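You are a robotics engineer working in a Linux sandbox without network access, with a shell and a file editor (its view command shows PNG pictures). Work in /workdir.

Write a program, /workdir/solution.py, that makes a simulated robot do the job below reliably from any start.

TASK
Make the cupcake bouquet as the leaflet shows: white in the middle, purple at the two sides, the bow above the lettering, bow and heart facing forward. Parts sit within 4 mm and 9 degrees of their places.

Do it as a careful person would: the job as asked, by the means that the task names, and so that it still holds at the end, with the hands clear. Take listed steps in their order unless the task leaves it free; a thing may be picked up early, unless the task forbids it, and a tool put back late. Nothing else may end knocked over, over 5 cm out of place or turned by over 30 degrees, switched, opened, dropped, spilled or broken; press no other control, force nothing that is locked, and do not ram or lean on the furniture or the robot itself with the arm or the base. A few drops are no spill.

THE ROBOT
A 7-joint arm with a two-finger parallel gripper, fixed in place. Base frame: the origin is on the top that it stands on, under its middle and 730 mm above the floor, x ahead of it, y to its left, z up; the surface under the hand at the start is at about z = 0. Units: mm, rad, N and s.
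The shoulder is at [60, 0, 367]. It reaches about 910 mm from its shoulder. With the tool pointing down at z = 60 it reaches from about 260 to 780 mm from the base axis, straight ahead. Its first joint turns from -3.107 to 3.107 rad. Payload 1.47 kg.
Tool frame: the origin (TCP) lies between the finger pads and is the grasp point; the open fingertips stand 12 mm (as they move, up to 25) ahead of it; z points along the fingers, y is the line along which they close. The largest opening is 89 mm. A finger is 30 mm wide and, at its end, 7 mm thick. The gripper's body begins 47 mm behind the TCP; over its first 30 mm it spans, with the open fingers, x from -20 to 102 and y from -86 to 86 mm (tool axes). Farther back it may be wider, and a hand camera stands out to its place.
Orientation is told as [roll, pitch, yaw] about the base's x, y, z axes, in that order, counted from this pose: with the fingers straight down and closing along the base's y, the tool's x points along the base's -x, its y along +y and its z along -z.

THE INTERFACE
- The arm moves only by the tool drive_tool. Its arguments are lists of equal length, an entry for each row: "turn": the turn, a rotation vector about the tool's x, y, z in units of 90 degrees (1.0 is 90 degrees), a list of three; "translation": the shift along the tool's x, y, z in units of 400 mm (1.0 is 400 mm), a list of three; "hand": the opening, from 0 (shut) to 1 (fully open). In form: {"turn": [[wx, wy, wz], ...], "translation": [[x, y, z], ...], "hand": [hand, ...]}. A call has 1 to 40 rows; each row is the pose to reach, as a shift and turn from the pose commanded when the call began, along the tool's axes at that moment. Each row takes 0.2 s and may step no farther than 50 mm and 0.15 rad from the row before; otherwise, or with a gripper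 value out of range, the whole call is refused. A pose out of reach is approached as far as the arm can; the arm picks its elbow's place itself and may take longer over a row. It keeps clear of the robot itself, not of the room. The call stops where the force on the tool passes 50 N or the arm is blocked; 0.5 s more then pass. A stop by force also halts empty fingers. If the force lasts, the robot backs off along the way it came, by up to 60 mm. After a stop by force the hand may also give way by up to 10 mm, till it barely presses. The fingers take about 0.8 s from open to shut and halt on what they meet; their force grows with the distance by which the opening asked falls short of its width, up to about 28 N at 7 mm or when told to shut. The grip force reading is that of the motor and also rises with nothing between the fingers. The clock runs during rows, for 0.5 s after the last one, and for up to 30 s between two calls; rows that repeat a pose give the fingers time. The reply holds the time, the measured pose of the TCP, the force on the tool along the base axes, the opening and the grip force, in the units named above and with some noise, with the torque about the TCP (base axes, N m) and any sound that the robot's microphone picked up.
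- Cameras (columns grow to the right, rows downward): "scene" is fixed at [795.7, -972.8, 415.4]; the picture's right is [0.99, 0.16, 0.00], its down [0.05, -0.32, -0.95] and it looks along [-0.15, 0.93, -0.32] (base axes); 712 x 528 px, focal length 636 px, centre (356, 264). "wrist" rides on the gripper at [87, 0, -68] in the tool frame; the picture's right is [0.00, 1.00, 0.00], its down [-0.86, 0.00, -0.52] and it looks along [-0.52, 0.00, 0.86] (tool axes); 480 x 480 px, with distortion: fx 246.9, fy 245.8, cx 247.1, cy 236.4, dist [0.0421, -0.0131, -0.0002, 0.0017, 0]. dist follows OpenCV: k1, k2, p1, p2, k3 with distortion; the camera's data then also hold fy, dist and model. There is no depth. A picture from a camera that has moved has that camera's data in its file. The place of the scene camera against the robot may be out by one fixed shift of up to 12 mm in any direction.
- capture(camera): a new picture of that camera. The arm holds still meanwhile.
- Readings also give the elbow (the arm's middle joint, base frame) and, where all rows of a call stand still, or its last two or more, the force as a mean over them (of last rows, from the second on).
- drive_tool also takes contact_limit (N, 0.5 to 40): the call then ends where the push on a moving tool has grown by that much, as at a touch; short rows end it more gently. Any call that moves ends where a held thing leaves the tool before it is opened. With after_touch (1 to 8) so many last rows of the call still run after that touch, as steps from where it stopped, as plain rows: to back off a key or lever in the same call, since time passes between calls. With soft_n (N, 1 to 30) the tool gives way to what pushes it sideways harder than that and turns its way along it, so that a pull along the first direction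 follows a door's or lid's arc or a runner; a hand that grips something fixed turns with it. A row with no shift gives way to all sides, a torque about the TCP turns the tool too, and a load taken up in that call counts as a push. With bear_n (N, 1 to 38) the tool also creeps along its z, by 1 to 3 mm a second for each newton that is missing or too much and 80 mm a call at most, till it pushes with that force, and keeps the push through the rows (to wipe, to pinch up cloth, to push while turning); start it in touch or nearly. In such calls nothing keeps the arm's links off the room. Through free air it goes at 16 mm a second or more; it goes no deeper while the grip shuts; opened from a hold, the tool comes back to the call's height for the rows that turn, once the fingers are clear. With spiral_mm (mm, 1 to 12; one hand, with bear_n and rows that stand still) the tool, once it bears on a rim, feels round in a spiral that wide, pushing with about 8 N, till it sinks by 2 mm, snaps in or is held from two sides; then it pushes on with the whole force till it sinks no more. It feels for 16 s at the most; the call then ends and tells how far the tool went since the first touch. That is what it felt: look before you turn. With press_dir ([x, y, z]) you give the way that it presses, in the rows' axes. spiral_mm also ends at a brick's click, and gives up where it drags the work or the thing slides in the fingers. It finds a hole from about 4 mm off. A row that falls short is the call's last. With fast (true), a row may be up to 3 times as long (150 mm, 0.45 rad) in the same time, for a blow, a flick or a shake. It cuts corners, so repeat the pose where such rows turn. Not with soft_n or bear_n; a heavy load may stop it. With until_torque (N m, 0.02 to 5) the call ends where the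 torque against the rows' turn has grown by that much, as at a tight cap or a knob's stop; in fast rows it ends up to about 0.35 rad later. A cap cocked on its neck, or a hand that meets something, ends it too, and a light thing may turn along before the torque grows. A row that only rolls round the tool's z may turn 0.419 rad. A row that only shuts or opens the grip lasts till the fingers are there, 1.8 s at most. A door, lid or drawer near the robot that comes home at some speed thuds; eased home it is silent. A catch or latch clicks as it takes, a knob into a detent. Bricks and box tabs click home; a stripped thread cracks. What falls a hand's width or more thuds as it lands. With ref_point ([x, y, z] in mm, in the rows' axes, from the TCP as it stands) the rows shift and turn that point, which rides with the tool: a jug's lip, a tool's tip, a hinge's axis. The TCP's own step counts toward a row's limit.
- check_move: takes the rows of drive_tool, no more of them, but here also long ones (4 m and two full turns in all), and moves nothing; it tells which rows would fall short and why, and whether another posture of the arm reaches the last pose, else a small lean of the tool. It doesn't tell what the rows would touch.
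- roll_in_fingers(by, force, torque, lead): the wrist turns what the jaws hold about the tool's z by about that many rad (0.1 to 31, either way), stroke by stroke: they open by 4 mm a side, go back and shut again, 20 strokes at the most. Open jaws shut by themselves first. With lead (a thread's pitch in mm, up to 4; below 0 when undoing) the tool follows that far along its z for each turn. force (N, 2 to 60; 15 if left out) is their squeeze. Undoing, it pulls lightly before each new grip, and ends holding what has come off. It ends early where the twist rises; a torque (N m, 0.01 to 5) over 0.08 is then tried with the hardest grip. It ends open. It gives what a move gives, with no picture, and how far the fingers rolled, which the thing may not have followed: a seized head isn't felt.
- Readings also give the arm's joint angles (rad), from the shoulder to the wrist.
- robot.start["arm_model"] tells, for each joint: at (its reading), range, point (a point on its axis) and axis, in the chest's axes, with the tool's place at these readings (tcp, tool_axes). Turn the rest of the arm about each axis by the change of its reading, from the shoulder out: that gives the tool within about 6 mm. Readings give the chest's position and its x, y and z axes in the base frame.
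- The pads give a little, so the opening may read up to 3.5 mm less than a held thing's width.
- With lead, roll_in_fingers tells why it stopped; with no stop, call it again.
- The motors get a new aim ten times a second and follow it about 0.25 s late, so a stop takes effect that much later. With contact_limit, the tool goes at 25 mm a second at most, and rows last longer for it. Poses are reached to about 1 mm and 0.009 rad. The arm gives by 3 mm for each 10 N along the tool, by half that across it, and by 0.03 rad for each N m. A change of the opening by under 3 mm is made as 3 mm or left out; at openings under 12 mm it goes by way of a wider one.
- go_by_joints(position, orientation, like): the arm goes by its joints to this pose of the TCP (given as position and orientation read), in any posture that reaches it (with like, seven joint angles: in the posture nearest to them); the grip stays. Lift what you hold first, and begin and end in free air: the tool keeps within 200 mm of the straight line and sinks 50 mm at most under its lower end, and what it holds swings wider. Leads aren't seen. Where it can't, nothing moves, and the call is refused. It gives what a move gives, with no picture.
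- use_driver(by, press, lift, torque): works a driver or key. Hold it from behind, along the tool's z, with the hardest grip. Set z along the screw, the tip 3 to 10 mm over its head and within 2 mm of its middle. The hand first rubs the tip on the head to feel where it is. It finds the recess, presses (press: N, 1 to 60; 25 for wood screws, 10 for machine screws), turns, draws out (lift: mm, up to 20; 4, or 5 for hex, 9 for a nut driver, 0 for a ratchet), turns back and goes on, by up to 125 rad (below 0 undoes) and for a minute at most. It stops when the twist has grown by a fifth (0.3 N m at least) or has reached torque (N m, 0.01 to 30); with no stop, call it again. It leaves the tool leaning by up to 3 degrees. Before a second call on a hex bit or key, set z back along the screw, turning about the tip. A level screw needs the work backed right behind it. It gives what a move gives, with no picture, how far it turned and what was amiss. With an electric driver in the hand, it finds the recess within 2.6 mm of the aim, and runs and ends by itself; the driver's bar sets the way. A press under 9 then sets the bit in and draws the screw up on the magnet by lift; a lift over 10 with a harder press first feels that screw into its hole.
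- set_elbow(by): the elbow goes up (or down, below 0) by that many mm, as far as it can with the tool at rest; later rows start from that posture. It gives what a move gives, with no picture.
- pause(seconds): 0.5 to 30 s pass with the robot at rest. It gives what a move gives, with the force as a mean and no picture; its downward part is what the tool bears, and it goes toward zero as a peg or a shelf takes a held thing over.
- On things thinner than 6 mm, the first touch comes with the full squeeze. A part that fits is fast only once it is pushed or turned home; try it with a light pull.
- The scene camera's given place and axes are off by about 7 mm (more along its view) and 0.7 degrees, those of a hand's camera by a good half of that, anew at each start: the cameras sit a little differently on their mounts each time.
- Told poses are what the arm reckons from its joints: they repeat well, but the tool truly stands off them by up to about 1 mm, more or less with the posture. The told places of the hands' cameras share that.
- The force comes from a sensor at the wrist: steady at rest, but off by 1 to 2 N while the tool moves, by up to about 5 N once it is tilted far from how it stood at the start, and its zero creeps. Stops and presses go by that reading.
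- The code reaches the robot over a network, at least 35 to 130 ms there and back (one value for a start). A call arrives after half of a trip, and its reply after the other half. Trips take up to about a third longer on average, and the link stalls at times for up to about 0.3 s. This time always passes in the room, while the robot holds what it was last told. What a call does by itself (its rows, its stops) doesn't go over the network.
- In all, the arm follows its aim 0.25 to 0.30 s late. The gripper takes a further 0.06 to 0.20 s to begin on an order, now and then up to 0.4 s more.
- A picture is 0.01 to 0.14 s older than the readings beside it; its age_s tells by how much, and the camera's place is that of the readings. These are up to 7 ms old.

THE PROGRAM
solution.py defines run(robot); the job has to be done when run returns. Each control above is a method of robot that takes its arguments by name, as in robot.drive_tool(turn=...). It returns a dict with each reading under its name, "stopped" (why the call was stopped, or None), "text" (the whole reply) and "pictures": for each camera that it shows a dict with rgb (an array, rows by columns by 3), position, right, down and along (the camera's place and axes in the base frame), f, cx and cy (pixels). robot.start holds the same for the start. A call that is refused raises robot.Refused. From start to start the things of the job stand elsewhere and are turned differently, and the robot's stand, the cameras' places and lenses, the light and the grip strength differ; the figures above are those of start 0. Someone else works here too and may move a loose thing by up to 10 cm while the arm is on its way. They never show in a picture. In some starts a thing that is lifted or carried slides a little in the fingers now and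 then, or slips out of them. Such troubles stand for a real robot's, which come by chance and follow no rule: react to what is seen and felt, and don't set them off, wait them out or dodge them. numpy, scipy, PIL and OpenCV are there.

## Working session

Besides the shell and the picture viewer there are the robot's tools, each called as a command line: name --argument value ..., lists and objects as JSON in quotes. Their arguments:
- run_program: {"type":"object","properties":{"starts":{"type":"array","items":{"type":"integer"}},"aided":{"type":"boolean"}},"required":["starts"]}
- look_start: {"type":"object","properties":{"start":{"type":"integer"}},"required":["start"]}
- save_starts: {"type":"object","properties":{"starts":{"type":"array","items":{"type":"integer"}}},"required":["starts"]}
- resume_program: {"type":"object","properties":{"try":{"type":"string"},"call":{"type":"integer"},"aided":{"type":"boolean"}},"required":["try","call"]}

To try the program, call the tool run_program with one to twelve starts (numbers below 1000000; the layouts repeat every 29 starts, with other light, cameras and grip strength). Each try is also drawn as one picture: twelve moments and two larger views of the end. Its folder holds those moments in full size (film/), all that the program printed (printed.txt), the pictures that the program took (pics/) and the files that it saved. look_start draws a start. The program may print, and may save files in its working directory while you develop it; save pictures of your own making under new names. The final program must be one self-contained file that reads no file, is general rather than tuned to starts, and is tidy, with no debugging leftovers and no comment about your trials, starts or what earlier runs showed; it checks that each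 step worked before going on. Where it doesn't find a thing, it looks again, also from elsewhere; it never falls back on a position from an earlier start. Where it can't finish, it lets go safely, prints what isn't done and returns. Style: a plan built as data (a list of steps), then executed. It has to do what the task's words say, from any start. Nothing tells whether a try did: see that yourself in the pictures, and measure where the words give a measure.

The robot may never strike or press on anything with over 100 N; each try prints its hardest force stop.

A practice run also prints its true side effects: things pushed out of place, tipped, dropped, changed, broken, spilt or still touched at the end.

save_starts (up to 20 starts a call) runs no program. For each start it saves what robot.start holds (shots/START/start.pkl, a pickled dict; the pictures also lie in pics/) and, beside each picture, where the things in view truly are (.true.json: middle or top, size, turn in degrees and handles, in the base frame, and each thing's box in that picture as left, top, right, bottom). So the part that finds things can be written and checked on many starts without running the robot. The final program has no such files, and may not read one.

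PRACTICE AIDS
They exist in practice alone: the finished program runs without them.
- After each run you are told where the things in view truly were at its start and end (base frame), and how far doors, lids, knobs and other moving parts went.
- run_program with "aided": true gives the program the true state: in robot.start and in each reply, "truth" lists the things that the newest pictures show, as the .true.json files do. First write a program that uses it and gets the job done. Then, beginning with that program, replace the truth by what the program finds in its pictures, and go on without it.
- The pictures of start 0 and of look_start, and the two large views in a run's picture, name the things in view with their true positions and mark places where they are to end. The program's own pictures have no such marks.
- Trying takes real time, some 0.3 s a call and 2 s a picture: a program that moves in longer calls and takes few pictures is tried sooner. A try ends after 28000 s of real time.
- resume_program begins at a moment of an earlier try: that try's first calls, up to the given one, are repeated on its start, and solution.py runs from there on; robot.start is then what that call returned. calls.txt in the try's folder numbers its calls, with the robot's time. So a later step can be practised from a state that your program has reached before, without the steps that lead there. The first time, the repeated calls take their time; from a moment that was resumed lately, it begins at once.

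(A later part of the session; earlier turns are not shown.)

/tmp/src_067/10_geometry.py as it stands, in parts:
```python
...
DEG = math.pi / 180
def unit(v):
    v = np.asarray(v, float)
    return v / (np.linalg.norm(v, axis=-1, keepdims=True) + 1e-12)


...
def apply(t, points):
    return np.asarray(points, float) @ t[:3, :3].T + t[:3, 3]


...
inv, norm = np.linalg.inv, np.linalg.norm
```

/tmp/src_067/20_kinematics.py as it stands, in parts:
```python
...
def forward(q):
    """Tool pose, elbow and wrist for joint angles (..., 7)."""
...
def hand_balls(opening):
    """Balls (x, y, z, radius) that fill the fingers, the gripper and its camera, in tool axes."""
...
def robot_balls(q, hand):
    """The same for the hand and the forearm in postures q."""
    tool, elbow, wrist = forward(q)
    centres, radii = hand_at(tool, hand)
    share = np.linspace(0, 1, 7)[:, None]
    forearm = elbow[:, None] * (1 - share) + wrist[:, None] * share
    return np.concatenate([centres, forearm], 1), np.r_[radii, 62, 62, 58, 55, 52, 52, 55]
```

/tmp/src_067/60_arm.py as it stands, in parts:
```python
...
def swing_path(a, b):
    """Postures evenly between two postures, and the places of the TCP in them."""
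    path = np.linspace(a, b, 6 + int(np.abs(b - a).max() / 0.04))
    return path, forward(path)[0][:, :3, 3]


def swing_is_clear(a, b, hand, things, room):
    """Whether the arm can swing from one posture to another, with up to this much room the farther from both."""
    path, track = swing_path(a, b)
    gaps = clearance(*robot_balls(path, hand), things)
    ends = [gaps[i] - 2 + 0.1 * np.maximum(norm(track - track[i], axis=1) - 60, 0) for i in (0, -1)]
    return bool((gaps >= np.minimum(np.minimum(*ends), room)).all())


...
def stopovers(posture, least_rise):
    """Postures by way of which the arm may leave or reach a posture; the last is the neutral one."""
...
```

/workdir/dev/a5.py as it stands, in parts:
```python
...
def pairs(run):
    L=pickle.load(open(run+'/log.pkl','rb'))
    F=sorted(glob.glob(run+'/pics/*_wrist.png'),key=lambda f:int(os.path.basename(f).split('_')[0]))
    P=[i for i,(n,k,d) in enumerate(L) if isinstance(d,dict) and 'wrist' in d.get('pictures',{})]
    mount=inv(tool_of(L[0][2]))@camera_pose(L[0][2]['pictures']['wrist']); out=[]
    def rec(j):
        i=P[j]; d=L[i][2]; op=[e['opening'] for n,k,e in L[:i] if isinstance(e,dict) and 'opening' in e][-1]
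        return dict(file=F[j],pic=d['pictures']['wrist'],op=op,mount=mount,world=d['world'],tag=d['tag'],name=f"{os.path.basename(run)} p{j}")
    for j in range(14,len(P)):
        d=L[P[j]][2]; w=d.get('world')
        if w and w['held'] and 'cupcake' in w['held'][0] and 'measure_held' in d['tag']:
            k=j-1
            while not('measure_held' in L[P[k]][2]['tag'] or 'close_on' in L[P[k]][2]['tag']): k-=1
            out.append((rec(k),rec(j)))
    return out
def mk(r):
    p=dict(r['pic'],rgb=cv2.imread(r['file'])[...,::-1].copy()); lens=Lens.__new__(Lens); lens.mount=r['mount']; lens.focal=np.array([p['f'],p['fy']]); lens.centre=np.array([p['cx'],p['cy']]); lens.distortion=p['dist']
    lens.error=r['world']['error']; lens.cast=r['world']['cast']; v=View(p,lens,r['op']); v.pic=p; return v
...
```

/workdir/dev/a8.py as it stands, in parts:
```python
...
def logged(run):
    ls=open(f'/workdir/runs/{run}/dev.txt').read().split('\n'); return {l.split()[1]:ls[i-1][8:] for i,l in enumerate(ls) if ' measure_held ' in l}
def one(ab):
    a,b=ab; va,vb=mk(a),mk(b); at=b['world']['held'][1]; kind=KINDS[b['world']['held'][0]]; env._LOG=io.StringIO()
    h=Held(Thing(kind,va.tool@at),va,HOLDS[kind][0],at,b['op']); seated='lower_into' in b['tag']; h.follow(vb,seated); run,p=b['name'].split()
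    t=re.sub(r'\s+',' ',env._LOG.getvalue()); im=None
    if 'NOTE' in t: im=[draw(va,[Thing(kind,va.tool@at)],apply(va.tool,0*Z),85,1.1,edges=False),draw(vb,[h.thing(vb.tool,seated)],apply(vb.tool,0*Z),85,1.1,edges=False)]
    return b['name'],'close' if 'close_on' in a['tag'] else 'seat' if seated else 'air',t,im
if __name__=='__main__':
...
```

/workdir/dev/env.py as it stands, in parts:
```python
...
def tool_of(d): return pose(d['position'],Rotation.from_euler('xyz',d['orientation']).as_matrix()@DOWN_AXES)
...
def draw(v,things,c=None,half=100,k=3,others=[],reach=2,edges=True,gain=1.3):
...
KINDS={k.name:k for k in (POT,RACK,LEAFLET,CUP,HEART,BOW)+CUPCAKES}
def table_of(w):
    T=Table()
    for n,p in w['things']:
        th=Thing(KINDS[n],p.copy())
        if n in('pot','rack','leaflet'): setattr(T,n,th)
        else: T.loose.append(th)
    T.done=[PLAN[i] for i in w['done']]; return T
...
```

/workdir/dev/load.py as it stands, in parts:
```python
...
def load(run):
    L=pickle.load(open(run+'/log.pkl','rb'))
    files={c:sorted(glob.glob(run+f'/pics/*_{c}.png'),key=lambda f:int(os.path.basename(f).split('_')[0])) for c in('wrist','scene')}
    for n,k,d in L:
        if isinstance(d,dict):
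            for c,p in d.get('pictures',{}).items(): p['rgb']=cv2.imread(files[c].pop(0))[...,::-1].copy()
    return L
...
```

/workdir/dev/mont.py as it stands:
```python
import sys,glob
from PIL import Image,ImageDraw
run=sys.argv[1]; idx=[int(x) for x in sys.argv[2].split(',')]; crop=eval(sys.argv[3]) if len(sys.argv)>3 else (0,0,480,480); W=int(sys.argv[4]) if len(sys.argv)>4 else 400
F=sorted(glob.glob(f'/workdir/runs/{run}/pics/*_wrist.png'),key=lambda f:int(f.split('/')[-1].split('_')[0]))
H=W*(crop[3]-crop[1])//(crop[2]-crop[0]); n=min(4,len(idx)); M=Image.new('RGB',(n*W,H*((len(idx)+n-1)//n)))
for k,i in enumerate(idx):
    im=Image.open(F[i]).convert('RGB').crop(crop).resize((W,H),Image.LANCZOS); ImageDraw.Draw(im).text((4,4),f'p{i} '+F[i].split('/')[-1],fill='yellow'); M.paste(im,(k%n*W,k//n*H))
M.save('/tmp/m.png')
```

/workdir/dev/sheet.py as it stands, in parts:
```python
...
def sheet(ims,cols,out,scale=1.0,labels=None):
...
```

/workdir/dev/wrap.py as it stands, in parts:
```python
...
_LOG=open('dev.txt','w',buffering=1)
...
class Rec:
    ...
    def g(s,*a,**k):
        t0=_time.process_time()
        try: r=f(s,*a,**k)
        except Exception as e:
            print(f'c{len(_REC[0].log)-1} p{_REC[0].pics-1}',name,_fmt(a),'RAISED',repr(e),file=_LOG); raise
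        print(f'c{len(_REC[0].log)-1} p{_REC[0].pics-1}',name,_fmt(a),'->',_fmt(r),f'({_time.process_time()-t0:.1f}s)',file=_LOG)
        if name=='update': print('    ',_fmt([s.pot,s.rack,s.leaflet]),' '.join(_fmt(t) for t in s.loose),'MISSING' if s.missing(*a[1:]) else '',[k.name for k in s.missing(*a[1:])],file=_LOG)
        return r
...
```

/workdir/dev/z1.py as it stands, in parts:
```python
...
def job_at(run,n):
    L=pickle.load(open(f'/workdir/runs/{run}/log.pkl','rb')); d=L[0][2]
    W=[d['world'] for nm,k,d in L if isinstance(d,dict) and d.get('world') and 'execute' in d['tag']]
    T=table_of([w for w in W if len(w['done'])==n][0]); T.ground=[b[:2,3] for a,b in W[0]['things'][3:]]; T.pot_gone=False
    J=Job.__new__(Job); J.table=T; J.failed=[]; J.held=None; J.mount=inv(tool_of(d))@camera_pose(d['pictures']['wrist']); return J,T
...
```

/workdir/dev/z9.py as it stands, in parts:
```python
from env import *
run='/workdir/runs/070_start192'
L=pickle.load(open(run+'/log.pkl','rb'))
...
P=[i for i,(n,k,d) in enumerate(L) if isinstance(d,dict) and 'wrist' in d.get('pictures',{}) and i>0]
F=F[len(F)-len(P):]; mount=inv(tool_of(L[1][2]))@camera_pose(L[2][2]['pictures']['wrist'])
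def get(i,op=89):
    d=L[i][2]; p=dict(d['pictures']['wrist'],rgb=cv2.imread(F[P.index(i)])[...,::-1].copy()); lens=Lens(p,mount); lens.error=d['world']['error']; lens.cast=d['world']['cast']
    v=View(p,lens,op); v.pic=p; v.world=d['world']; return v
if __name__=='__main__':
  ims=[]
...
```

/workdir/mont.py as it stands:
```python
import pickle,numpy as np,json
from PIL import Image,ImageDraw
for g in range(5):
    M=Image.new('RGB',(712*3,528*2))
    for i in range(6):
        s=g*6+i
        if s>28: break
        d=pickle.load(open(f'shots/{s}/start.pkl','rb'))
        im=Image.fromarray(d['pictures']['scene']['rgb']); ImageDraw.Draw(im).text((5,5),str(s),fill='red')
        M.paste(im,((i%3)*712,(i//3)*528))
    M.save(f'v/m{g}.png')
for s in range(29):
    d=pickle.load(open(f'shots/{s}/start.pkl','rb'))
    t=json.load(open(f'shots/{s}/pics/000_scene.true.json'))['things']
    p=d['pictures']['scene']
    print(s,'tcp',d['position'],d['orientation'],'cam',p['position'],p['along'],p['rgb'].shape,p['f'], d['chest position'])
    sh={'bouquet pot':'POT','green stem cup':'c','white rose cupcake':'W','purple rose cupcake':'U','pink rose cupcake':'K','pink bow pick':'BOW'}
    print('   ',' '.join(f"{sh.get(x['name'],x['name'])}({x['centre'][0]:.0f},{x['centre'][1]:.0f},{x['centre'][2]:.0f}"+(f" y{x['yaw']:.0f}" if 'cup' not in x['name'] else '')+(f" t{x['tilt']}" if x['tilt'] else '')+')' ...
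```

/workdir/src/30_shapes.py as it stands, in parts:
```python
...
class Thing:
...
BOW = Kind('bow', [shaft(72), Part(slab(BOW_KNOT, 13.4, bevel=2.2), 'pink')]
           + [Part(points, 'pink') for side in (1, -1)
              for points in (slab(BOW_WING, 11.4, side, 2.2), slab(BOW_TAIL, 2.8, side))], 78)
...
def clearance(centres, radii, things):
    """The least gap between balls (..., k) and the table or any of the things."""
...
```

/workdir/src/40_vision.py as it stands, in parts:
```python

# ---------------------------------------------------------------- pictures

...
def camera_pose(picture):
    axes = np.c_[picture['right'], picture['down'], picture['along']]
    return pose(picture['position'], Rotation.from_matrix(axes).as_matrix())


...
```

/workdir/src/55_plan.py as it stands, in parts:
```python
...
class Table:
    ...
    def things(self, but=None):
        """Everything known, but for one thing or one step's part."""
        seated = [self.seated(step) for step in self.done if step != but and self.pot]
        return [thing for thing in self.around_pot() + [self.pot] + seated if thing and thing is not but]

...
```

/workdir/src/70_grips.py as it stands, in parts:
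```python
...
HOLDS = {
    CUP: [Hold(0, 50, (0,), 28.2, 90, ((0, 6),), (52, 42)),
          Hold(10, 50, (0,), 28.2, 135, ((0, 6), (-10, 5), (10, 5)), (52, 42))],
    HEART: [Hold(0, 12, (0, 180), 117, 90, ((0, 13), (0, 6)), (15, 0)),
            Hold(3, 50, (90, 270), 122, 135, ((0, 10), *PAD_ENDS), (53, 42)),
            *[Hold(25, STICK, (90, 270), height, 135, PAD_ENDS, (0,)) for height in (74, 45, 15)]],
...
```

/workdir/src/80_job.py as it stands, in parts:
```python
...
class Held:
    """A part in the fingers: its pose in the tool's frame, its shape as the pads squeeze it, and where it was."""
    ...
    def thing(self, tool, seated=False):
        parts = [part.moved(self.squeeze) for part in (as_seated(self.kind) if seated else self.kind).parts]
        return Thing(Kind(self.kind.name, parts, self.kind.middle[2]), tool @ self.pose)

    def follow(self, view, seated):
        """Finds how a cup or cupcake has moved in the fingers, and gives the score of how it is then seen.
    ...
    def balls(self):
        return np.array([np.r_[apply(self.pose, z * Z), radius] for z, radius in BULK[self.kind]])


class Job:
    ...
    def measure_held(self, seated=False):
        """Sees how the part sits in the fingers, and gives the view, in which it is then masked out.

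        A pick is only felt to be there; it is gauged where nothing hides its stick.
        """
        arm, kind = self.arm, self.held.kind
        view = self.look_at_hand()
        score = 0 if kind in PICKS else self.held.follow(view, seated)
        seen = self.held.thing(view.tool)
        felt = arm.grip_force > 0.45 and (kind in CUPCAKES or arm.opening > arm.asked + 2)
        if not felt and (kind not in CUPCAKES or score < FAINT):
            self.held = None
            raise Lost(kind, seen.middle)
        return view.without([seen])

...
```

View /tmp/m.png

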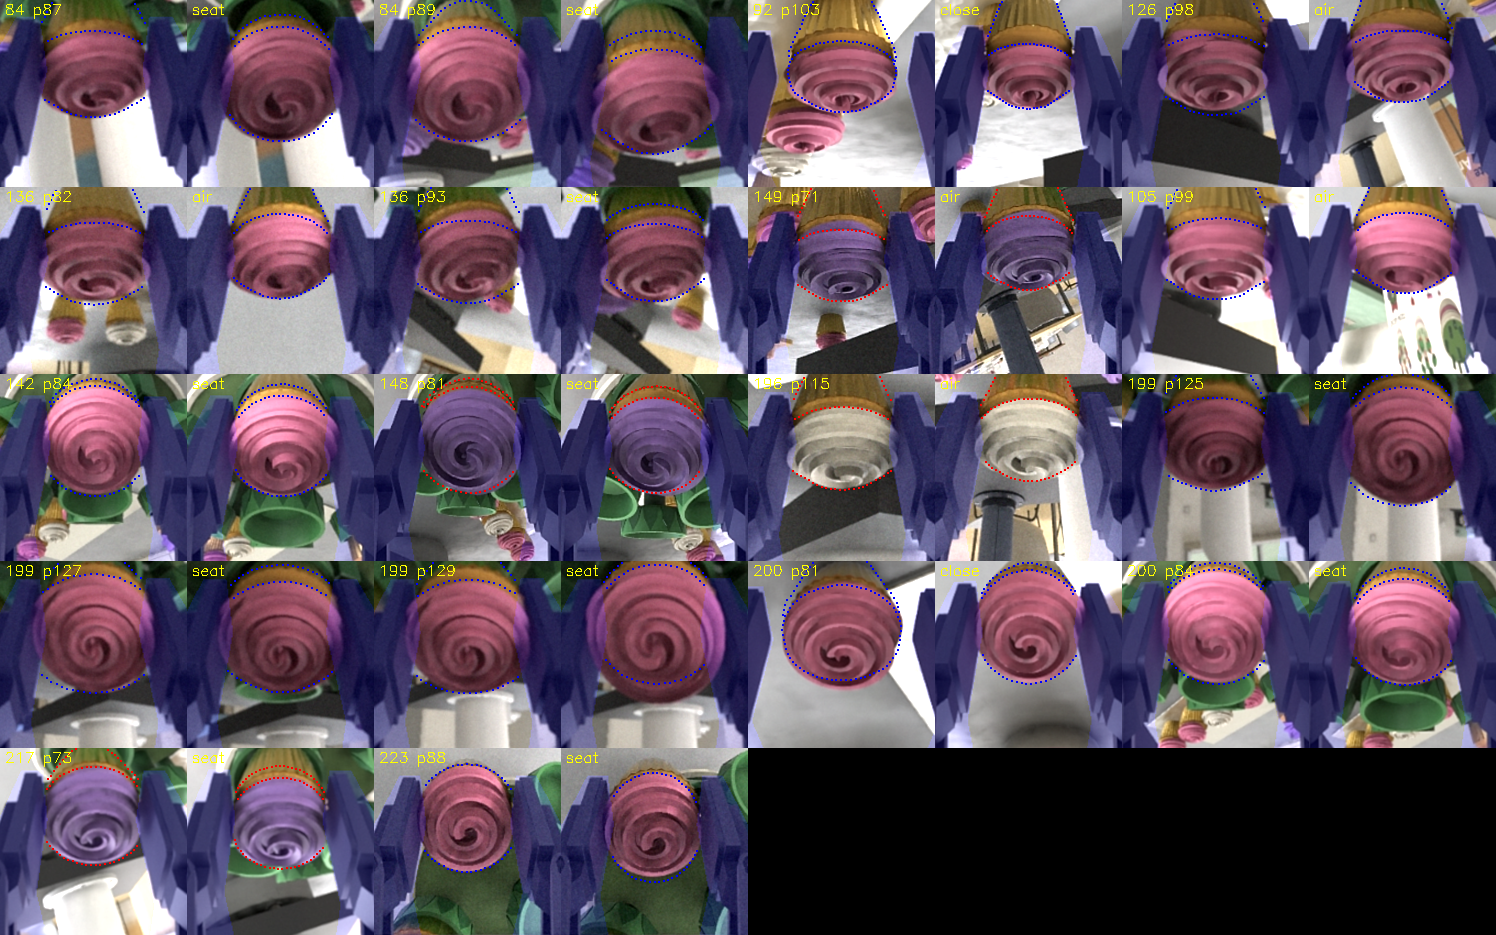

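```bash
cd /workdir/dev; cat > a9.py <<'EOF'
from a8 import *
want=['058_start142 p81','058_start148 p78','056_start104 p77','072_start223 p81','066_start185 p86','072_start200 p81','055_start171 p101','072_start214 p92']
ims=[];lab=[]
for a,b in A:
    if b['name'] in want:
        va,vb=mk(a),mk(b); at=b['world']['held'][1]; kind=KINDS[b['world']['held'][0]]
        run,p=b['name'].split(); L=pickle.load(open(f'/workdir/runs/{run}/log.pkl','rb'))
        P=[i for i,(n,k,d) in enumerate(L) if isinstance(d,dict) and 'wrist' in d.get('pictures',{})]
        tool=[tool_of(d) for n,k,d in L[:P[int(p[1:])]] if isinstance(d,dict) and 'await' in d.get('tag','')][-1]
        env._LOG=io.StringIO(); h=Held(Thing(kind,tool@at),va,HOLDS[kind][0],at,b['op']); st=h.thing(vb.tool); h.follow(vb,False)
        ls=open(f'/workdir/runs/{run}/dev.txt').read().split('\n'); i=[j for j,l in enumerate(ls) if f' {p} measure_held' in l][0]
        print(b['name'],(inv(va.tool)@tool)[:3,3],re.sub(r'\s+',' ',env._LOG.getvalue()),'\n   ',[l[l.index('<'):][:75] for l in ls[i-5:i] if ' sight ' in l])
        ims+=[draw(va,[Thing(kind,tool@at)],apply(va.tool,10*Z),80,1.25,edges=False),draw(vb,[st],apply(vb.tool,10*Z),80,1.25,edges=False)]; lab+=[b['name'][9:],'']
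sheet(ims,8,'/tmp/m.png',1,lab)
EOF
python3 a9.py
```

```text
055_start171 p101 [ 0.14 -1.17 -0.56]  drift 0.85 [ 0.09 -0.83 -0.57 10.28] held 0.20 [0. 0. 0.] [0. 0. 0.]  
    ['<pink cupcake [ 386.9 -139.6   28.6] t0.0> [V]] -> 0.53 (0.7s)', '<pink cupcake [ 387.  -140.1   28.6] t0.0> [V V]] -> 0.48 (1.0s)']
056_start104 p77 [ 1.18 -0.1  -0.36]  drift 0.89 [ 0.2 -0.89 0.06 11.64] held 0.45 [0. 0. 0.] [0. 0. 0.]  
    ['<purple cupcake [ 697.2 -414.6   32. ] t0.0> [V]] -> 0.63 (0.2s)', '<purple cupcake [ 697.9 -414.9   32.4] t0.1> [V V]] -> 0.61 (0.3s)']
058_start142 p81 [-0.09  0.8  -0.05]  drift 0.88 [-0.03 0.36 -0.15 11.37] held 0.22 [0. 0. 0.] [0. 0. 0.]  
    ['<pink cupcake [ 384.9 -134.8   27.9] t0.0> [V]] -> 0.59 (0.3s)', '<pink cupcake [ 384.9 -134.7   28. ] t0.0> [V V]] -> 0.57 (0.5s)']
058_start148 p78 [-2.08  0.61  1.18]  drift 0.87 [ 0.5 1.92 -1.05 8.24] held 0.14 [0. 0. 0.] [0. 0. 0.]  
    ['<purple cupcake [371.3 143.7  30.1] t0.0> [V]] -> 0.67 (0.2s)', '<purple cupcake [369.9 145.2  28.8] t0.0> [V V]] -> 0.58 (0.9s)']
066_start185 p86 [-0.78 -0.7   1.45]  drift 0.80 [ 1.13 -0.33 -1.47 9.44] held 0.32 [0. 0. 0.] [0. 0. 0.]  
    ['<purple cupcake [ 229.5 -314.7   29.5] t0.0> [V]] -> 0.53 (0.3s)', '<purple cupcake [ 228.6 -313.4   28.4] t0.1> [V V]] -> 0.57 (0.6s)']
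072_start200 p81 [-4.98 -0.45  0.39]  drift 0.89 [ 0.7 -0.42 -3.36 10.85] held 0.18 [0. 0. 0.] [0. 0. 0.]  
    ['<pink cupcake [ 386.8 -138.9   28.7] t0.0> [V]] -> 0.58 (0.6s)', '<pink cupcake [ 385.7 -133.6   28.1] t0.0> [V V]] -> 0.55 (0.8s)']
072_start214 p92 [-0.4   0.72 -1.07]  drift 0.77 [-0.43 -0.35 0.27 10.3 ] held 0.22 [0. 0. 0.] [0. 0. 0.]  
    ['<purple cupcake [ 232.8 -316.    30.8] t0.1> [V V V V]] -> 0.53 (0.9s)', '<purple cupcake [ 232.5 -315.9   30.2] t0.1> [V V V V V]] -> 0.52 (0.9s)']
072_start223 p81 [-1.34  0.68  0.71]  drift 0.91 [ 0.17 -1.06 -0.23 9.18] held 0.54 [0. 0. 0.] [0. 0. 0.]  
    ['<pink cupcake [ 221.7 -519.    29.6] t0.0> [V]] -> 0.62 (0.2s)', '<pink cupcake [ 222.3 -518.3   28.3] t0.0> [V V]] -> 0.61 (0.5s)']
```

View /tmp/m.png

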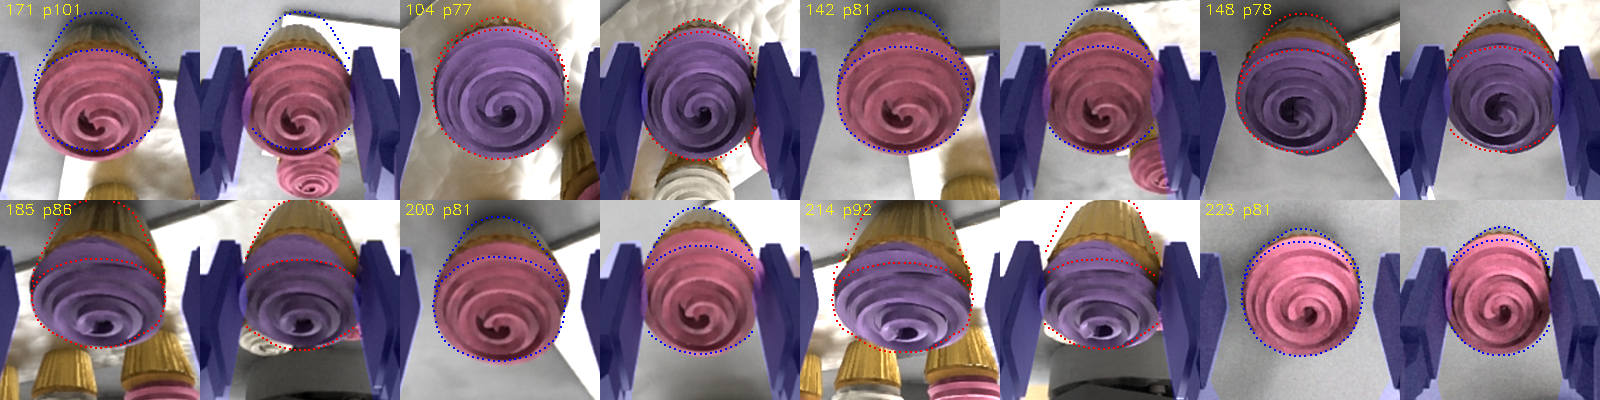

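```bash
cd /workdir && awk '/c320 p88 check_seat/{f=NR} {a[NR]=$0} END{for(i=f-9;i<f+8;i++) print substr(a[i],1,150)}' runs/072_start200/dev.txt | grep -v "measure_held \[\] -> V"; echo; awk '/-19.75/{f=NR} {a[NR]=$0} END{for(i=f-9;i<f+42;i++) print substr(a[i],1,170)}' runs/072_start214/dev.txt | grep -v "   held \|   pot \|^     \["; python3 dev/mont.py 072_start200 83,84,85,86 "(100,130,400,430)" 380
```

```text
   pot 0.52 [ 0.16 -0.06 -0.09 -0.02  0.    0.01]
c308 p83 locate_seat [pink cupcake@back left [V V]] -> T[274.8 207.9 102.8] (0.2s)
310 STOP execute/attempt/insert/lower_into/slide stopped in row 10: the force on the tool changed by as much as was asked; the commanded pose now lies
   held 0.31 44.1 1.5 [-0.28  0.1  -0.29] [0.   0.32 0.  ] NOTE
c313 p84 insert [pink cupcake@back left] -> True (2.0s)
   seat pink cupcake back left 1 score 0.12 tilt 0.1 0.2 [-0.77  0.7   0.03] NOTE
c320 p88 inspect_pot [] -> [V V V] (1.2s)
   seat pink cupcake back left 3 score 0.18 tilt 6.1 6.1 [3.73 1.24 1.34] NOTE
c320 p88 check_seat [pink cupcake@back left [V]] RAISED Lost('the pink cupcake is not where it was')
c320 p88 attempt [pink cupcake@back left] RAISED Lost('the pink cupcake is not where it was')
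   on pot NOTE pink cupcake 0.52950753882165 [-40.62  67.21 133.79] [-0.1   0.08  0.99]
c326 p91 update [[V V V] None] -> None (35.6s)
     [<pot [264.3 141.5  80.7] t0.1> <rack [678.8 271.1   7.6] t0.1> <leaflet [ 515.6 -337.6  130. ] t0.0>] <pink cupcake [ 130.9 -222.7   30.5] t0.9>
c326 p91 find_missing [[276.85 222.25 128.1 ]] -> None (36.0s)
   grip cost 5.5 w 48 open 64 lean -0 [ 0.84 -0.4   0.07  2.77 -0.15  0.77  0.1 ]
c329 p92 sight [<pink cupcake [273.5 217.6 132.3] t7.8> [V]] -> 0.64 (0.1s)

   grip cost 8.2 w 55 open 71 lean 45 [ 0.57  0.89 -0.16  1.43 -0.94  0.77 -1.23]
c565 p151 sight [<bow [769.  164.5  86. ] t0.1> [V]] -> 0.71 (0.1s)
c565 p151 approach [<bow [769.  164.5  86. ] t0.1> <functools._lru_cache_wrapper object at 0x7ff9f0341640>] -> [[8.25 [3 55 [90 270] 78 135 [[0 10] [0 4] [-11 4] [11 4] [
c568 p152 sight [<bow [768.5 165.1  86.2] t0.1> [V V]] -> 0.69 (0.2s)
c574 p153 measure_held [] -> V (0.0s)
c574 p153 take [<bow [768.5 165.1  86.2] t0.1> <functools._lru_cache_wrapper object at 0x7ff9f0341640>] -> None (0.6s)
c583 p154 measure_held [] -> V (0.0s)
   gauge 0.82 0.74 [ -0.6  -19.75   3.21] [-0.38  1.2   0.35] NOTE
c584 p155 locate_seat [bow@front [V]] -> T[396.9 -29.   74.9] (0.2s)
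c586 p156 measure_held [] -> V (0.0s)
c586 p156 locate_seat [bow@front [V V]] -> T[396.2 -28.3  75.2] (0.2s)
c589 p157 measure_held [] -> V (0.0s)
   tug 6.216413596081805 False NOTE
c595 p158 measure_held [] -> V (0.0s)
c595 p158 locate_seat [bow@front [V V]] -> T[396.3 -28.4  75.2] (0.2s)
c598 p159 measure_held [] -> V (0.0s)
   tug 3.7478348327500552 False 
c604 p159 insert [bow@front] -> True (1.0s)
   seat bow front 1 score 0.04 tilt 1.4 3.8 [-1.22  0.02  1.21] NOTE
c615 p163 inspect_pot [] -> [V V V] (1.1s)
   seat bow front 3 score 0.01 tilt 3.0 3.1 [-2.03 -0.36 -0.37] NOTE
c615 p163 check_seat [bow@front [V]] RAISED Lost('the bow is not where it was')
c615 p163 attempt [bow@front] RAISED Lost('the bow is not where it was')
c621 p166 update [[V V V] None] -> None (2.3s)
c621 p166 find_missing [[362.87   4.27 136.95]] -> None (2.7s)
c638 p169 sight [<bow [327.  -13.7   6.9] t86.6> [V V V]] -> 0.79 (0.2s)
   grip cost 36.4 w 55 open 71 lean 45 [-1.64  0.72  0.39  2.66 -2.17 -0.41 -0.03]
c646 p170 sight [<bow [327.  -13.6   7. ] t86.5> [V V V V]] -> 0.81 (0.2s)
c646 p170 approach [<bow [327.  -13.6   7. ] t86.5> <functools._lru_cache_wrapper object at 0x7ff9f0341a60>] -> [[36.41 [3 55 [90 270] 78 135 [[0 10] [0 4] [-11 4] [11 4]
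c649 p171 sight [<bow [327.1 -13.5   6.9] t86.7> [V V V V V]] -> 0.80 (0.3s)
   lift NOTE [-20.   0.  42.]
c656 p172 measure_held [] -> V (0.0s)
c656 p172 take [<bow [327.1 -13.5   6.9] t86.7> <functools._lru_cache_wrapper object at 0x7ff9f0341a60>] -> None (2.4s)
c656 p172 insert [bow@front] RAISED NoWay('the arm has no clear way')
c656 p172 attempt [bow@front] RAISED NoWay('the arm has no clear way')
c656 p172 insert [bow@front] RAISED NoWay('the arm has no clear way')
c656 p172 attempt [bow@front] RAISED NoWay('the arm has no clear way')
c656 p172 put_down [None] RAISED NoWay('the arm has no clear way')
c656 p172 insert [bow@front] RAISED NoWay('the arm has no clear way')
c656 p172 attempt [bow@front] RAISED NoWay('the arm has no clear way')
```

View /tmp/m.png

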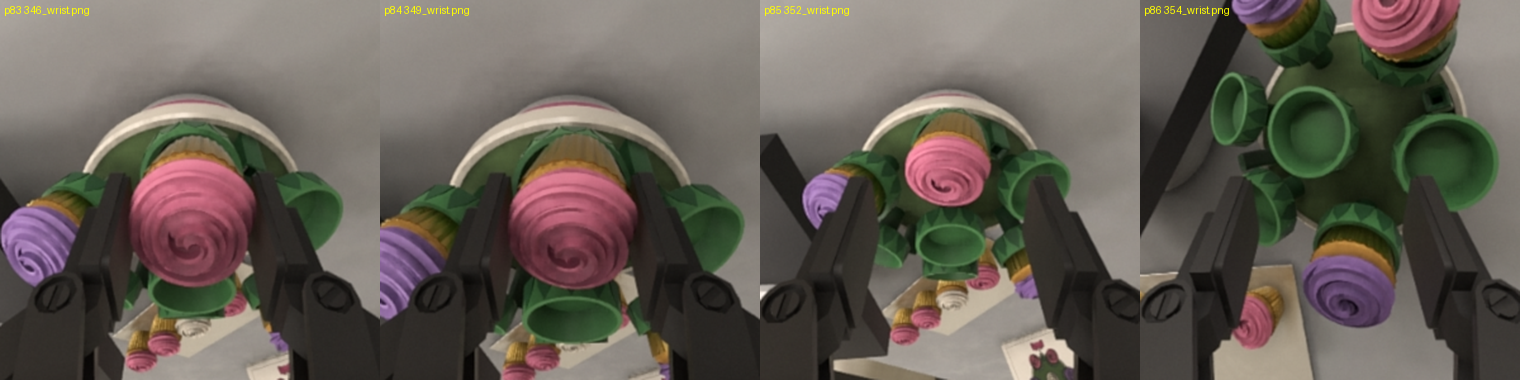

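```bash
cd /workdir/dev; ls ../shots | tr '\n' ' '; ls ../shots/26/pics; python3 -c "
import json;d=json.load(open('/workdir/shots/26/pics/000_scene.true.json'));print(type(d), (d if isinstance(d,list) else list(d.values())[0])[-3:])" | cut -c1-700; cat > a10.py <<'EOF'
from a8 import *
@functools.cache
def truth(layout):
    out=[]
    for f in glob.glob(f'/workdir/shots/{layout}/pics/*.true.json'):
        d=json.load(open(f)); d=d if isinstance(d,list) else d['things']
        out+=[t.get('centre') or t['middle'] for t in d if 'cupcake' in t['name']]
    return np.array(out)
rows=[]
for a,b in A:
    if 'close_on' in a['tag']:
        run,p=b['name'].split(); ls=open(f'/workdir/runs/{run}/dev.txt').read().split('\n'); i=[j for j,l in enumerate(ls) if f' {p} measure_held' in l][0]
        S=[(np.array(l[l.index('<'):].split('[')[1].split(']')[0].split(),float),float(l.split('] t')[1].split('>')[0]),l.count('V')) for l in ls[i-5:i] if ' sight ' in l]
        T=truth(int(run.split('start')[1])%29)
        if len(S)<2 or S[-1][1]>3: continue
        t=T[norm(T[:,:2]-S[-1][0][:2],axis=1).argmin()]
        if norm(t[:2]-S[-1][0][:2])>9: continue
        tool=camera_pose(a['pic'])@inv(a['mount']); y=unit(tool[:2,1]); x=unit(tool[:2,0]-y*(tool[:2,0]@y))
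        rows.append([math.asin(-tool[2,0])/DEG,t[2]]+[v for s in S[-2:] for v in((s[0]-t)[:2]@x,(s[0]-t)[:2]@y,s[0][2]-t[2]-4)])
R=np.array(rows); print(len(R))
for lean in(-30,-15,0,15,30,45):
  for zz in((24,28),(25,26,27)):
    m=(np.abs(R[:,0]-lean)<5)&np.isin(np.round(R[:,1]),zz)
    if m.sum(): print(lean,zz,m.sum(),R[m,2:].mean(0),R[m,2:].std(0),np.abs(R[m,2:]).max(0)[[0,3]])
EOF
python3 a10.py
```

```text
0 1 10 11 12 13 14 15 16 17 18 19 2 20 21 22 23 24 25 26 27 28 3 4 5 6 7 8 9 000_scene.json
000_scene.png
000_scene.true.json
000_wrist.json
000_wrist.png
000_wrist.true.json
509
-30 (24, 28) 1 [ 1.09 -0.74  0.2   0.93 -0.32  0.1 ] [0. 0. 0. 0. 0. 0.] [1.09 0.93]
-15 (24, 28) 9 [ 0.04 -0.17  0.6  -0.05  0.03 -0.14] [0.28 1.26 0.45 0.56 1.14 0.38] [0.68 1.1 ]
0 (24, 28) 86 [ 0.07  0.09 -0.   -0.3   0.1  -0.72] [0.85 0.85 1.05 0.86 0.8  0.8 ] [2.19 2.47]
0 (25, 26, 27) 6 [ 0.11 -0.18 -1.37 -1.04 -0.34 -1.57] [1.96 0.95 0.36 2.16 1.08 0.51] [3.03 3.39]
15 (24, 28) 336 [-0.6   0.08 -0.34 -1.39  0.02 -1.21] [0.97 0.73 0.65 0.83 0.6  0.77] [3.18 4.09]
15 (25, 26, 27) 15 [-0.11 -0.66 -0.27 -0.58 -0.21 -0.82] [1.74 1.08 1.01 1.86 1.06 0.82] [3.61 3.44]
30 (24, 28) 50 [-1.18 -0.14 -0.8  -1.87 -0.18 -1.29] [0.78 0.73 0.59 1.   0.6  0.67] [3.22 4.6 ]
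45 (24, 28) 1 [-2.5  -0.09 -1.5  -3.31  0.08 -1.9 ] [0. 0. 0. 0. 0. 0.] [2.5  3.31]Traceback (most recent call last):
  File "<string>", line 2, in <module>
    import json;d=json.load(open('/workdir/shots/26/pics/000_scene.true.json'));print(type(d), (d if isinstance(d,list) else list(d.values())[0])[-3:])
                                                                                               ~~~~~~~~~~~~~~~~~~~~~~~~~~~~~~~~~~~~~~~~~~~~~~~~~~^^^^^
TypeError: 'float' object is not subscriptable
```

```bash
cd /workdir/dev; cat > a11.py <<'EOF'
import sys
src=open('z9.py').read().split("if __name__")[0].replace('070_start192',sys.argv[1]).replace(' and i>0','').replace("inv(tool_of(L[1][2]))@camera_pose(L[2][2]","inv(tool_of(L[0][2]))@camera_pose(L[0][2]"); exec(src)
def G(n):
    i=P[n]; return get(i,[d['opening'] for nm,k,d in L[:i] if isinstance(d,dict) and 'opening' in d][-1])
def heldthing(v): return Thing(KINDS[v.world['held'][0]],v.tool@v.world['held'][1])
def calls(a,b):
    for i in range(a,b):
        n,k,d=L[i]
        if isinstance(d,dict) and 'position' in d and n!='capture': print(i,d['tag'].split('/')[-2:],np.array(d['position']),np.array(d['force']),d['opening'],d['grip_force'],(d.get('stopped') or '')[:40])
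if __name__=='__main__':
    ims=[];ns=eval(sys.argv[2])
    for n in ns:
        v=G(n); ims.append(draw(v,[heldthing(v)] if v.world['held'] else [],apply(v.tool,np.array([25,0,25])),130,1.5,edges=False,gain=1.2))
    sheet(ims,4,'/tmp/m.png',1,[str(n) for n in ns])
    if len(sys.argv)>3: calls(*eval(sys.argv[3]))
EOF
python3 a11.py 072_start214 152,153,155,156,157,158,159,160 586,605
```

```text
587 ['insert', 'slide'] [344.7  21.5 158.8] [ 3.5 -1.4  0.1] 55.7 21.1 
588 ['lower_into', 'slide'] [351.4  15.5 145.8] [ 3.3 -1.5  0.1] 55.7 20.6 
590 ['resists', 'slide'] [347.5  18.7 150.9] [ 3.4 -1.5 -0.1] 55.7 20.3 
591 ['resists', 'slide'] [352.7  22.9 150.8] [ 3.5 -1.6 -0.3] 55.7 20.4 
592 ['resists', 'slide'] [348.7  19.1 150.4] [ 3.5 -1.4  0. ] 55.7 20.2 
593 ['withdraw', 'slide'] [343.2  24.2 161.1] [ 3.4 -1.7 -0.2] 55.7 20.2 
594 ['insert', 'slide'] [343.4  23.3 166.9] [ 3.4 -1.5 -0.1] 55.7 20.2 
596 ['insert', 'slide'] [346.3  20.5 160. ] [ 3.6 -1.4  0. ] 55.7 20.8 
597 ['lower_into', 'slide'] [358.2  10.3 138.7] [ 3.5 -1.3 -0.1] 55.7 20.6 
599 ['resists', 'slide'] [354.2  12.5 144.2] [ 3.7 -1.5  0.1] 55.7 20.8 
600 ['resists', 'slide'] [352.6  10.6 143.8] [ 3.5 -1.4 -0.1] 55.7 20.7 
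601 ['resists', 'slide'] [357.3  15.1 144.1] [ 3.5 -1.7  0. ] 55.7 20.9 
602 ['resists', 'slide'] [360.1  12.7 138.4] [ 3.4 -1.4  0.1] 55.7 20.4 
603 ['release', 'grip'] [360.1  11.7 138.2] [ 3.4 -1.3  0.2] 64.4 0.0 
604 ['withdraw', 'slide'] [332.2  43.  198.6] [ 3.8 -1.6 -0.2] 64.4 0.0 
```

View /tmp/m.png

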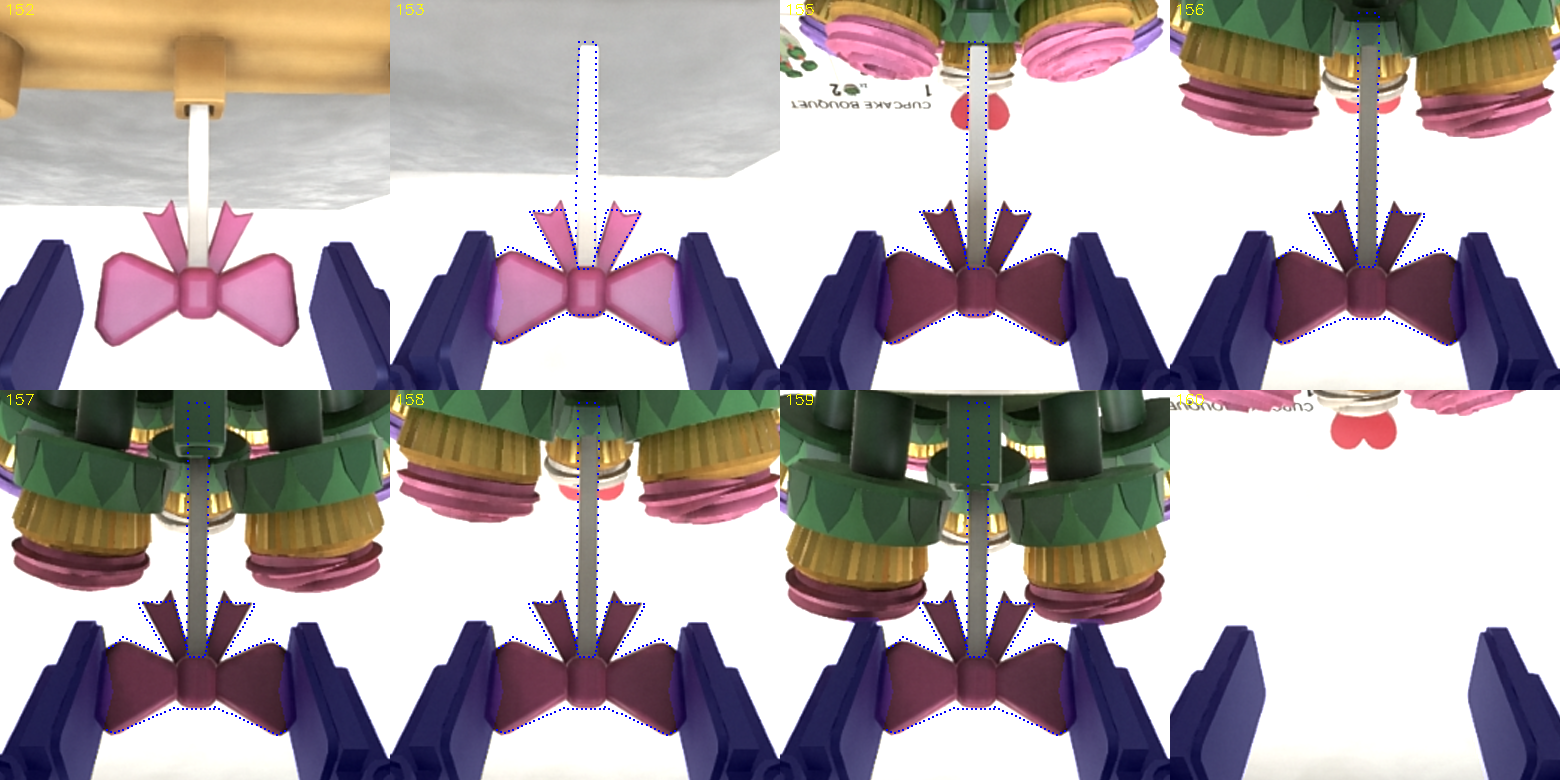

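```bash
cd /workdir/dev; grep -h "tug" ../runs/072*/dev.txt | awk '{printf "%.1f%s ", $2, substr($3,1,1)}'; echo; cat > a12.py <<'EOF'
import sys; sys.argv=['','072_start214']
from a11 import *
print(L[600][2]['text'][:400])
v=G(172); T=table_of(v.world); q=np.array(L[655][2]['joint angles']); print(q, forward(q)[0])
h=Held(Thing(BOW,np.eye(4)),v,HOLDS[BOW][1],v.world['held'][1],55); hand=np.r_[hand_balls(55),h.balls()]
print('gap',clearance(*robot_balls(q[None],hand),T.things()))
for s in stopovers(q,0):
    path,track=swing_path(q,s); g=clearance(*robot_balls(path,hand),T.things()); print(s,forward(s)[0][:3,3],swing_is_clear(q,s,hand,T.things(),6),np.round(g[::max(1,len(g)//10)]))
print([l[:2] if not isinstance(l[2],str) else l[2][:150] for l in L[657:665] if isinstance(l[2],str)])
calls(650,666)
EOF
python3 a12.py; sed -n 1,109p ../src/20_kinematics.py | sed -n '/def robot_balls/,$p'
```

```text
1.5T 0.9T 1.2T 1.1T 2.3T 0.3T 1.7T 0.3T 1.4T 1.0T 2.0T 0.5T 6.4T 0.6T 2.0T 6.2F 3.7F 1.3T 0.8T 
time_s: 823.0
position: [352.6, 10.6, 143.8]
orientation: [-3.135, -1.468, 2.353]
force: [3.5, -1.4, -0.1]
moment: [0.0, -0.03, -0.22]
opening: 55.7
grip_force: 20.7
joint angles: [1.41, 0.798, -0.312, 2.63, -1.208, 1.37, 0.159]
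elbow: [114.9, 239.1, 536.0]
out of reach, approached as far as the arm can: row 12 (row 12: the arm would meet the robot's body; short by 3.0 mm and 0.0 rad)
joints allow
[-1.8   0.81  0.57  2.74 -2.12 -0.21 -0.09] [[  0.47   0.77   0.43 305.99]
 [  0.58  -0.64   0.51 -16.41]
 [  0.66   0.01  -0.75  80.58]
 [  0.     0.     0.     1.  ]]
gap [8.79]
[-1.67  0.45  0.57  2.81 -2.1  -0.49  0.1 ] [305.99 -16.41 140.58] False [9. 8. 7. 6. 4. 4. 3. 3. 5. 4. 4. 4. 6. 7. 8.]
[-1.58  0.48  0.6   2.74 -2.06 -0.48  0.17] [334.96 -18.34 140.58] True [  9.   7.   3.   0.  -3.  -6.  -9. -10. -11. -11. -11. -12. -10. -13.]
[-1.52  0.06  0.52  2.81 -2.15 -0.82  0.36] [305.99 -16.41 210.58] False [ 9.  7.  5.  4. -0.  1.  4.  8. 11. 17. 26. 35.]
[-1.48  0.22  0.69  2.62 -2.14 -0.71  0.56] [368.76 -20.6  210.58] False [  9.   1.  -6. -12. -13. -21. -30. -29. -19.  -6.   9.]
[-1.42 -0.31  0.45  2.7  -2.24 -1.19  0.7 ] [305.99 -16.41 310.58] False [ 9.  6. -2. -6. -4. -1. 12. 31. 45. 45. 45. 45.]
[-1.83  0.05  1.2   2.34 -2.26 -0.94  1.03] [417.05 -23.82 310.58] False [  9. -10. -24. -35. -24.   1.  10.  26.  45.  45.  45.]
[ 0.14 -0.2  -0.19  1.93 -2.12 -0.21 -0.09] [619.71  76.63 590.05] False [  9.   4.  -3. -19. -31. -31.  -1.  34.  45.  45.  45.]
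[ 0.14 -0.2  -0.19  1.93 -0.04  1.41  0.03] [479.07 -27.95 440.  ] False [  9. -22. -58. -61. -35.  12.  39.  45.  45.  45.  45.  45.]
[]
650 ['close_on', 'grip'] [325.3 -15.7  30.6] [ 1.  -2.   0.5] 58.5 0.0 
651 ['close_on', 'grip'] [325.3 -15.7  30.7] [ 1.  -1.9  0.7] 55.7 21.8 
652 ['close_on', 'await_steady_grip'] [325.3 -15.7  30.7] [ 1.1 -2.   0.6] 55.7 22.0 
653 ['close_on', 'await_steady_grip'] [325.4 -15.7  30.7] [ 1.  -2.   0.7] 55.7 21.9 
654 ['withdraw', 'slide'] [325.7 -15.8  38.3] [ 0.9 -1.9  0.3] 55.7 21.7 
655 ['withdraw', 'slide'] [306.1 -15.8  80.8] [ 1.2 -1.9  0. ] 55.7 22.4 
657 ['let_down', 'slide'] [306.8 -15.5  31.2] [ 1.2 -1.8  0.1] 55.7 21.7 
658 ['release', 'grip'] [306.8 -15.6  31.2] [ 1.2 -1.8  0.3] 64.4 0.0 
659 ['withdraw', 'slide'] [306.2 -15.2 101.1] [ 1.1 -1.7  0. ] 64.4 0.1 
660 ['<genexpr>', 'swing'] [306.7 -15.  161.4] [ 1.3 -1.9  0.2] 64.4 0.0 
661 ['<genexpr>', 'swing'] [307.1 -15.3 331.5] [ 1.1 -2.   0.2] 64.4 0.1 
662 ['<genexpr>', 'swing'] [ 498.5 -136.9  396.7] [ 3.  -1.6  0.2] 64.4 0.2 
663 ['<genexpr>', 'swing'] [ 566.5 -230.   488.9] [ 2.7 -1.4  0.1] 64.4 0.1 
664 ['<genexpr>', 'swing'] [ 545.7 -209.6  475.7] [ 2.2 -1.2 -0.3] 64.4 0.0 
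665 ['<genexpr>', 'swing'] [479.5 -25.8 440. ] [ 1.  -1.5  0. ] 64.4 0.2 
def robot_balls(q, hand):
    """The same for the hand and the forearm in postures q."""
    tool, elbow, wrist = forward(q)
    centres, radii = hand_at(tool, hand)
    share = np.linspace(0, 1, 7)[:, None]
    forearm = elbow[:, None] * (1 - share) + wrist[:, None] * share
    return np.concatenate([centres, forearm], 1), np.r_[radii, 62, 62, 58, 55, 52, 52, 55]
```

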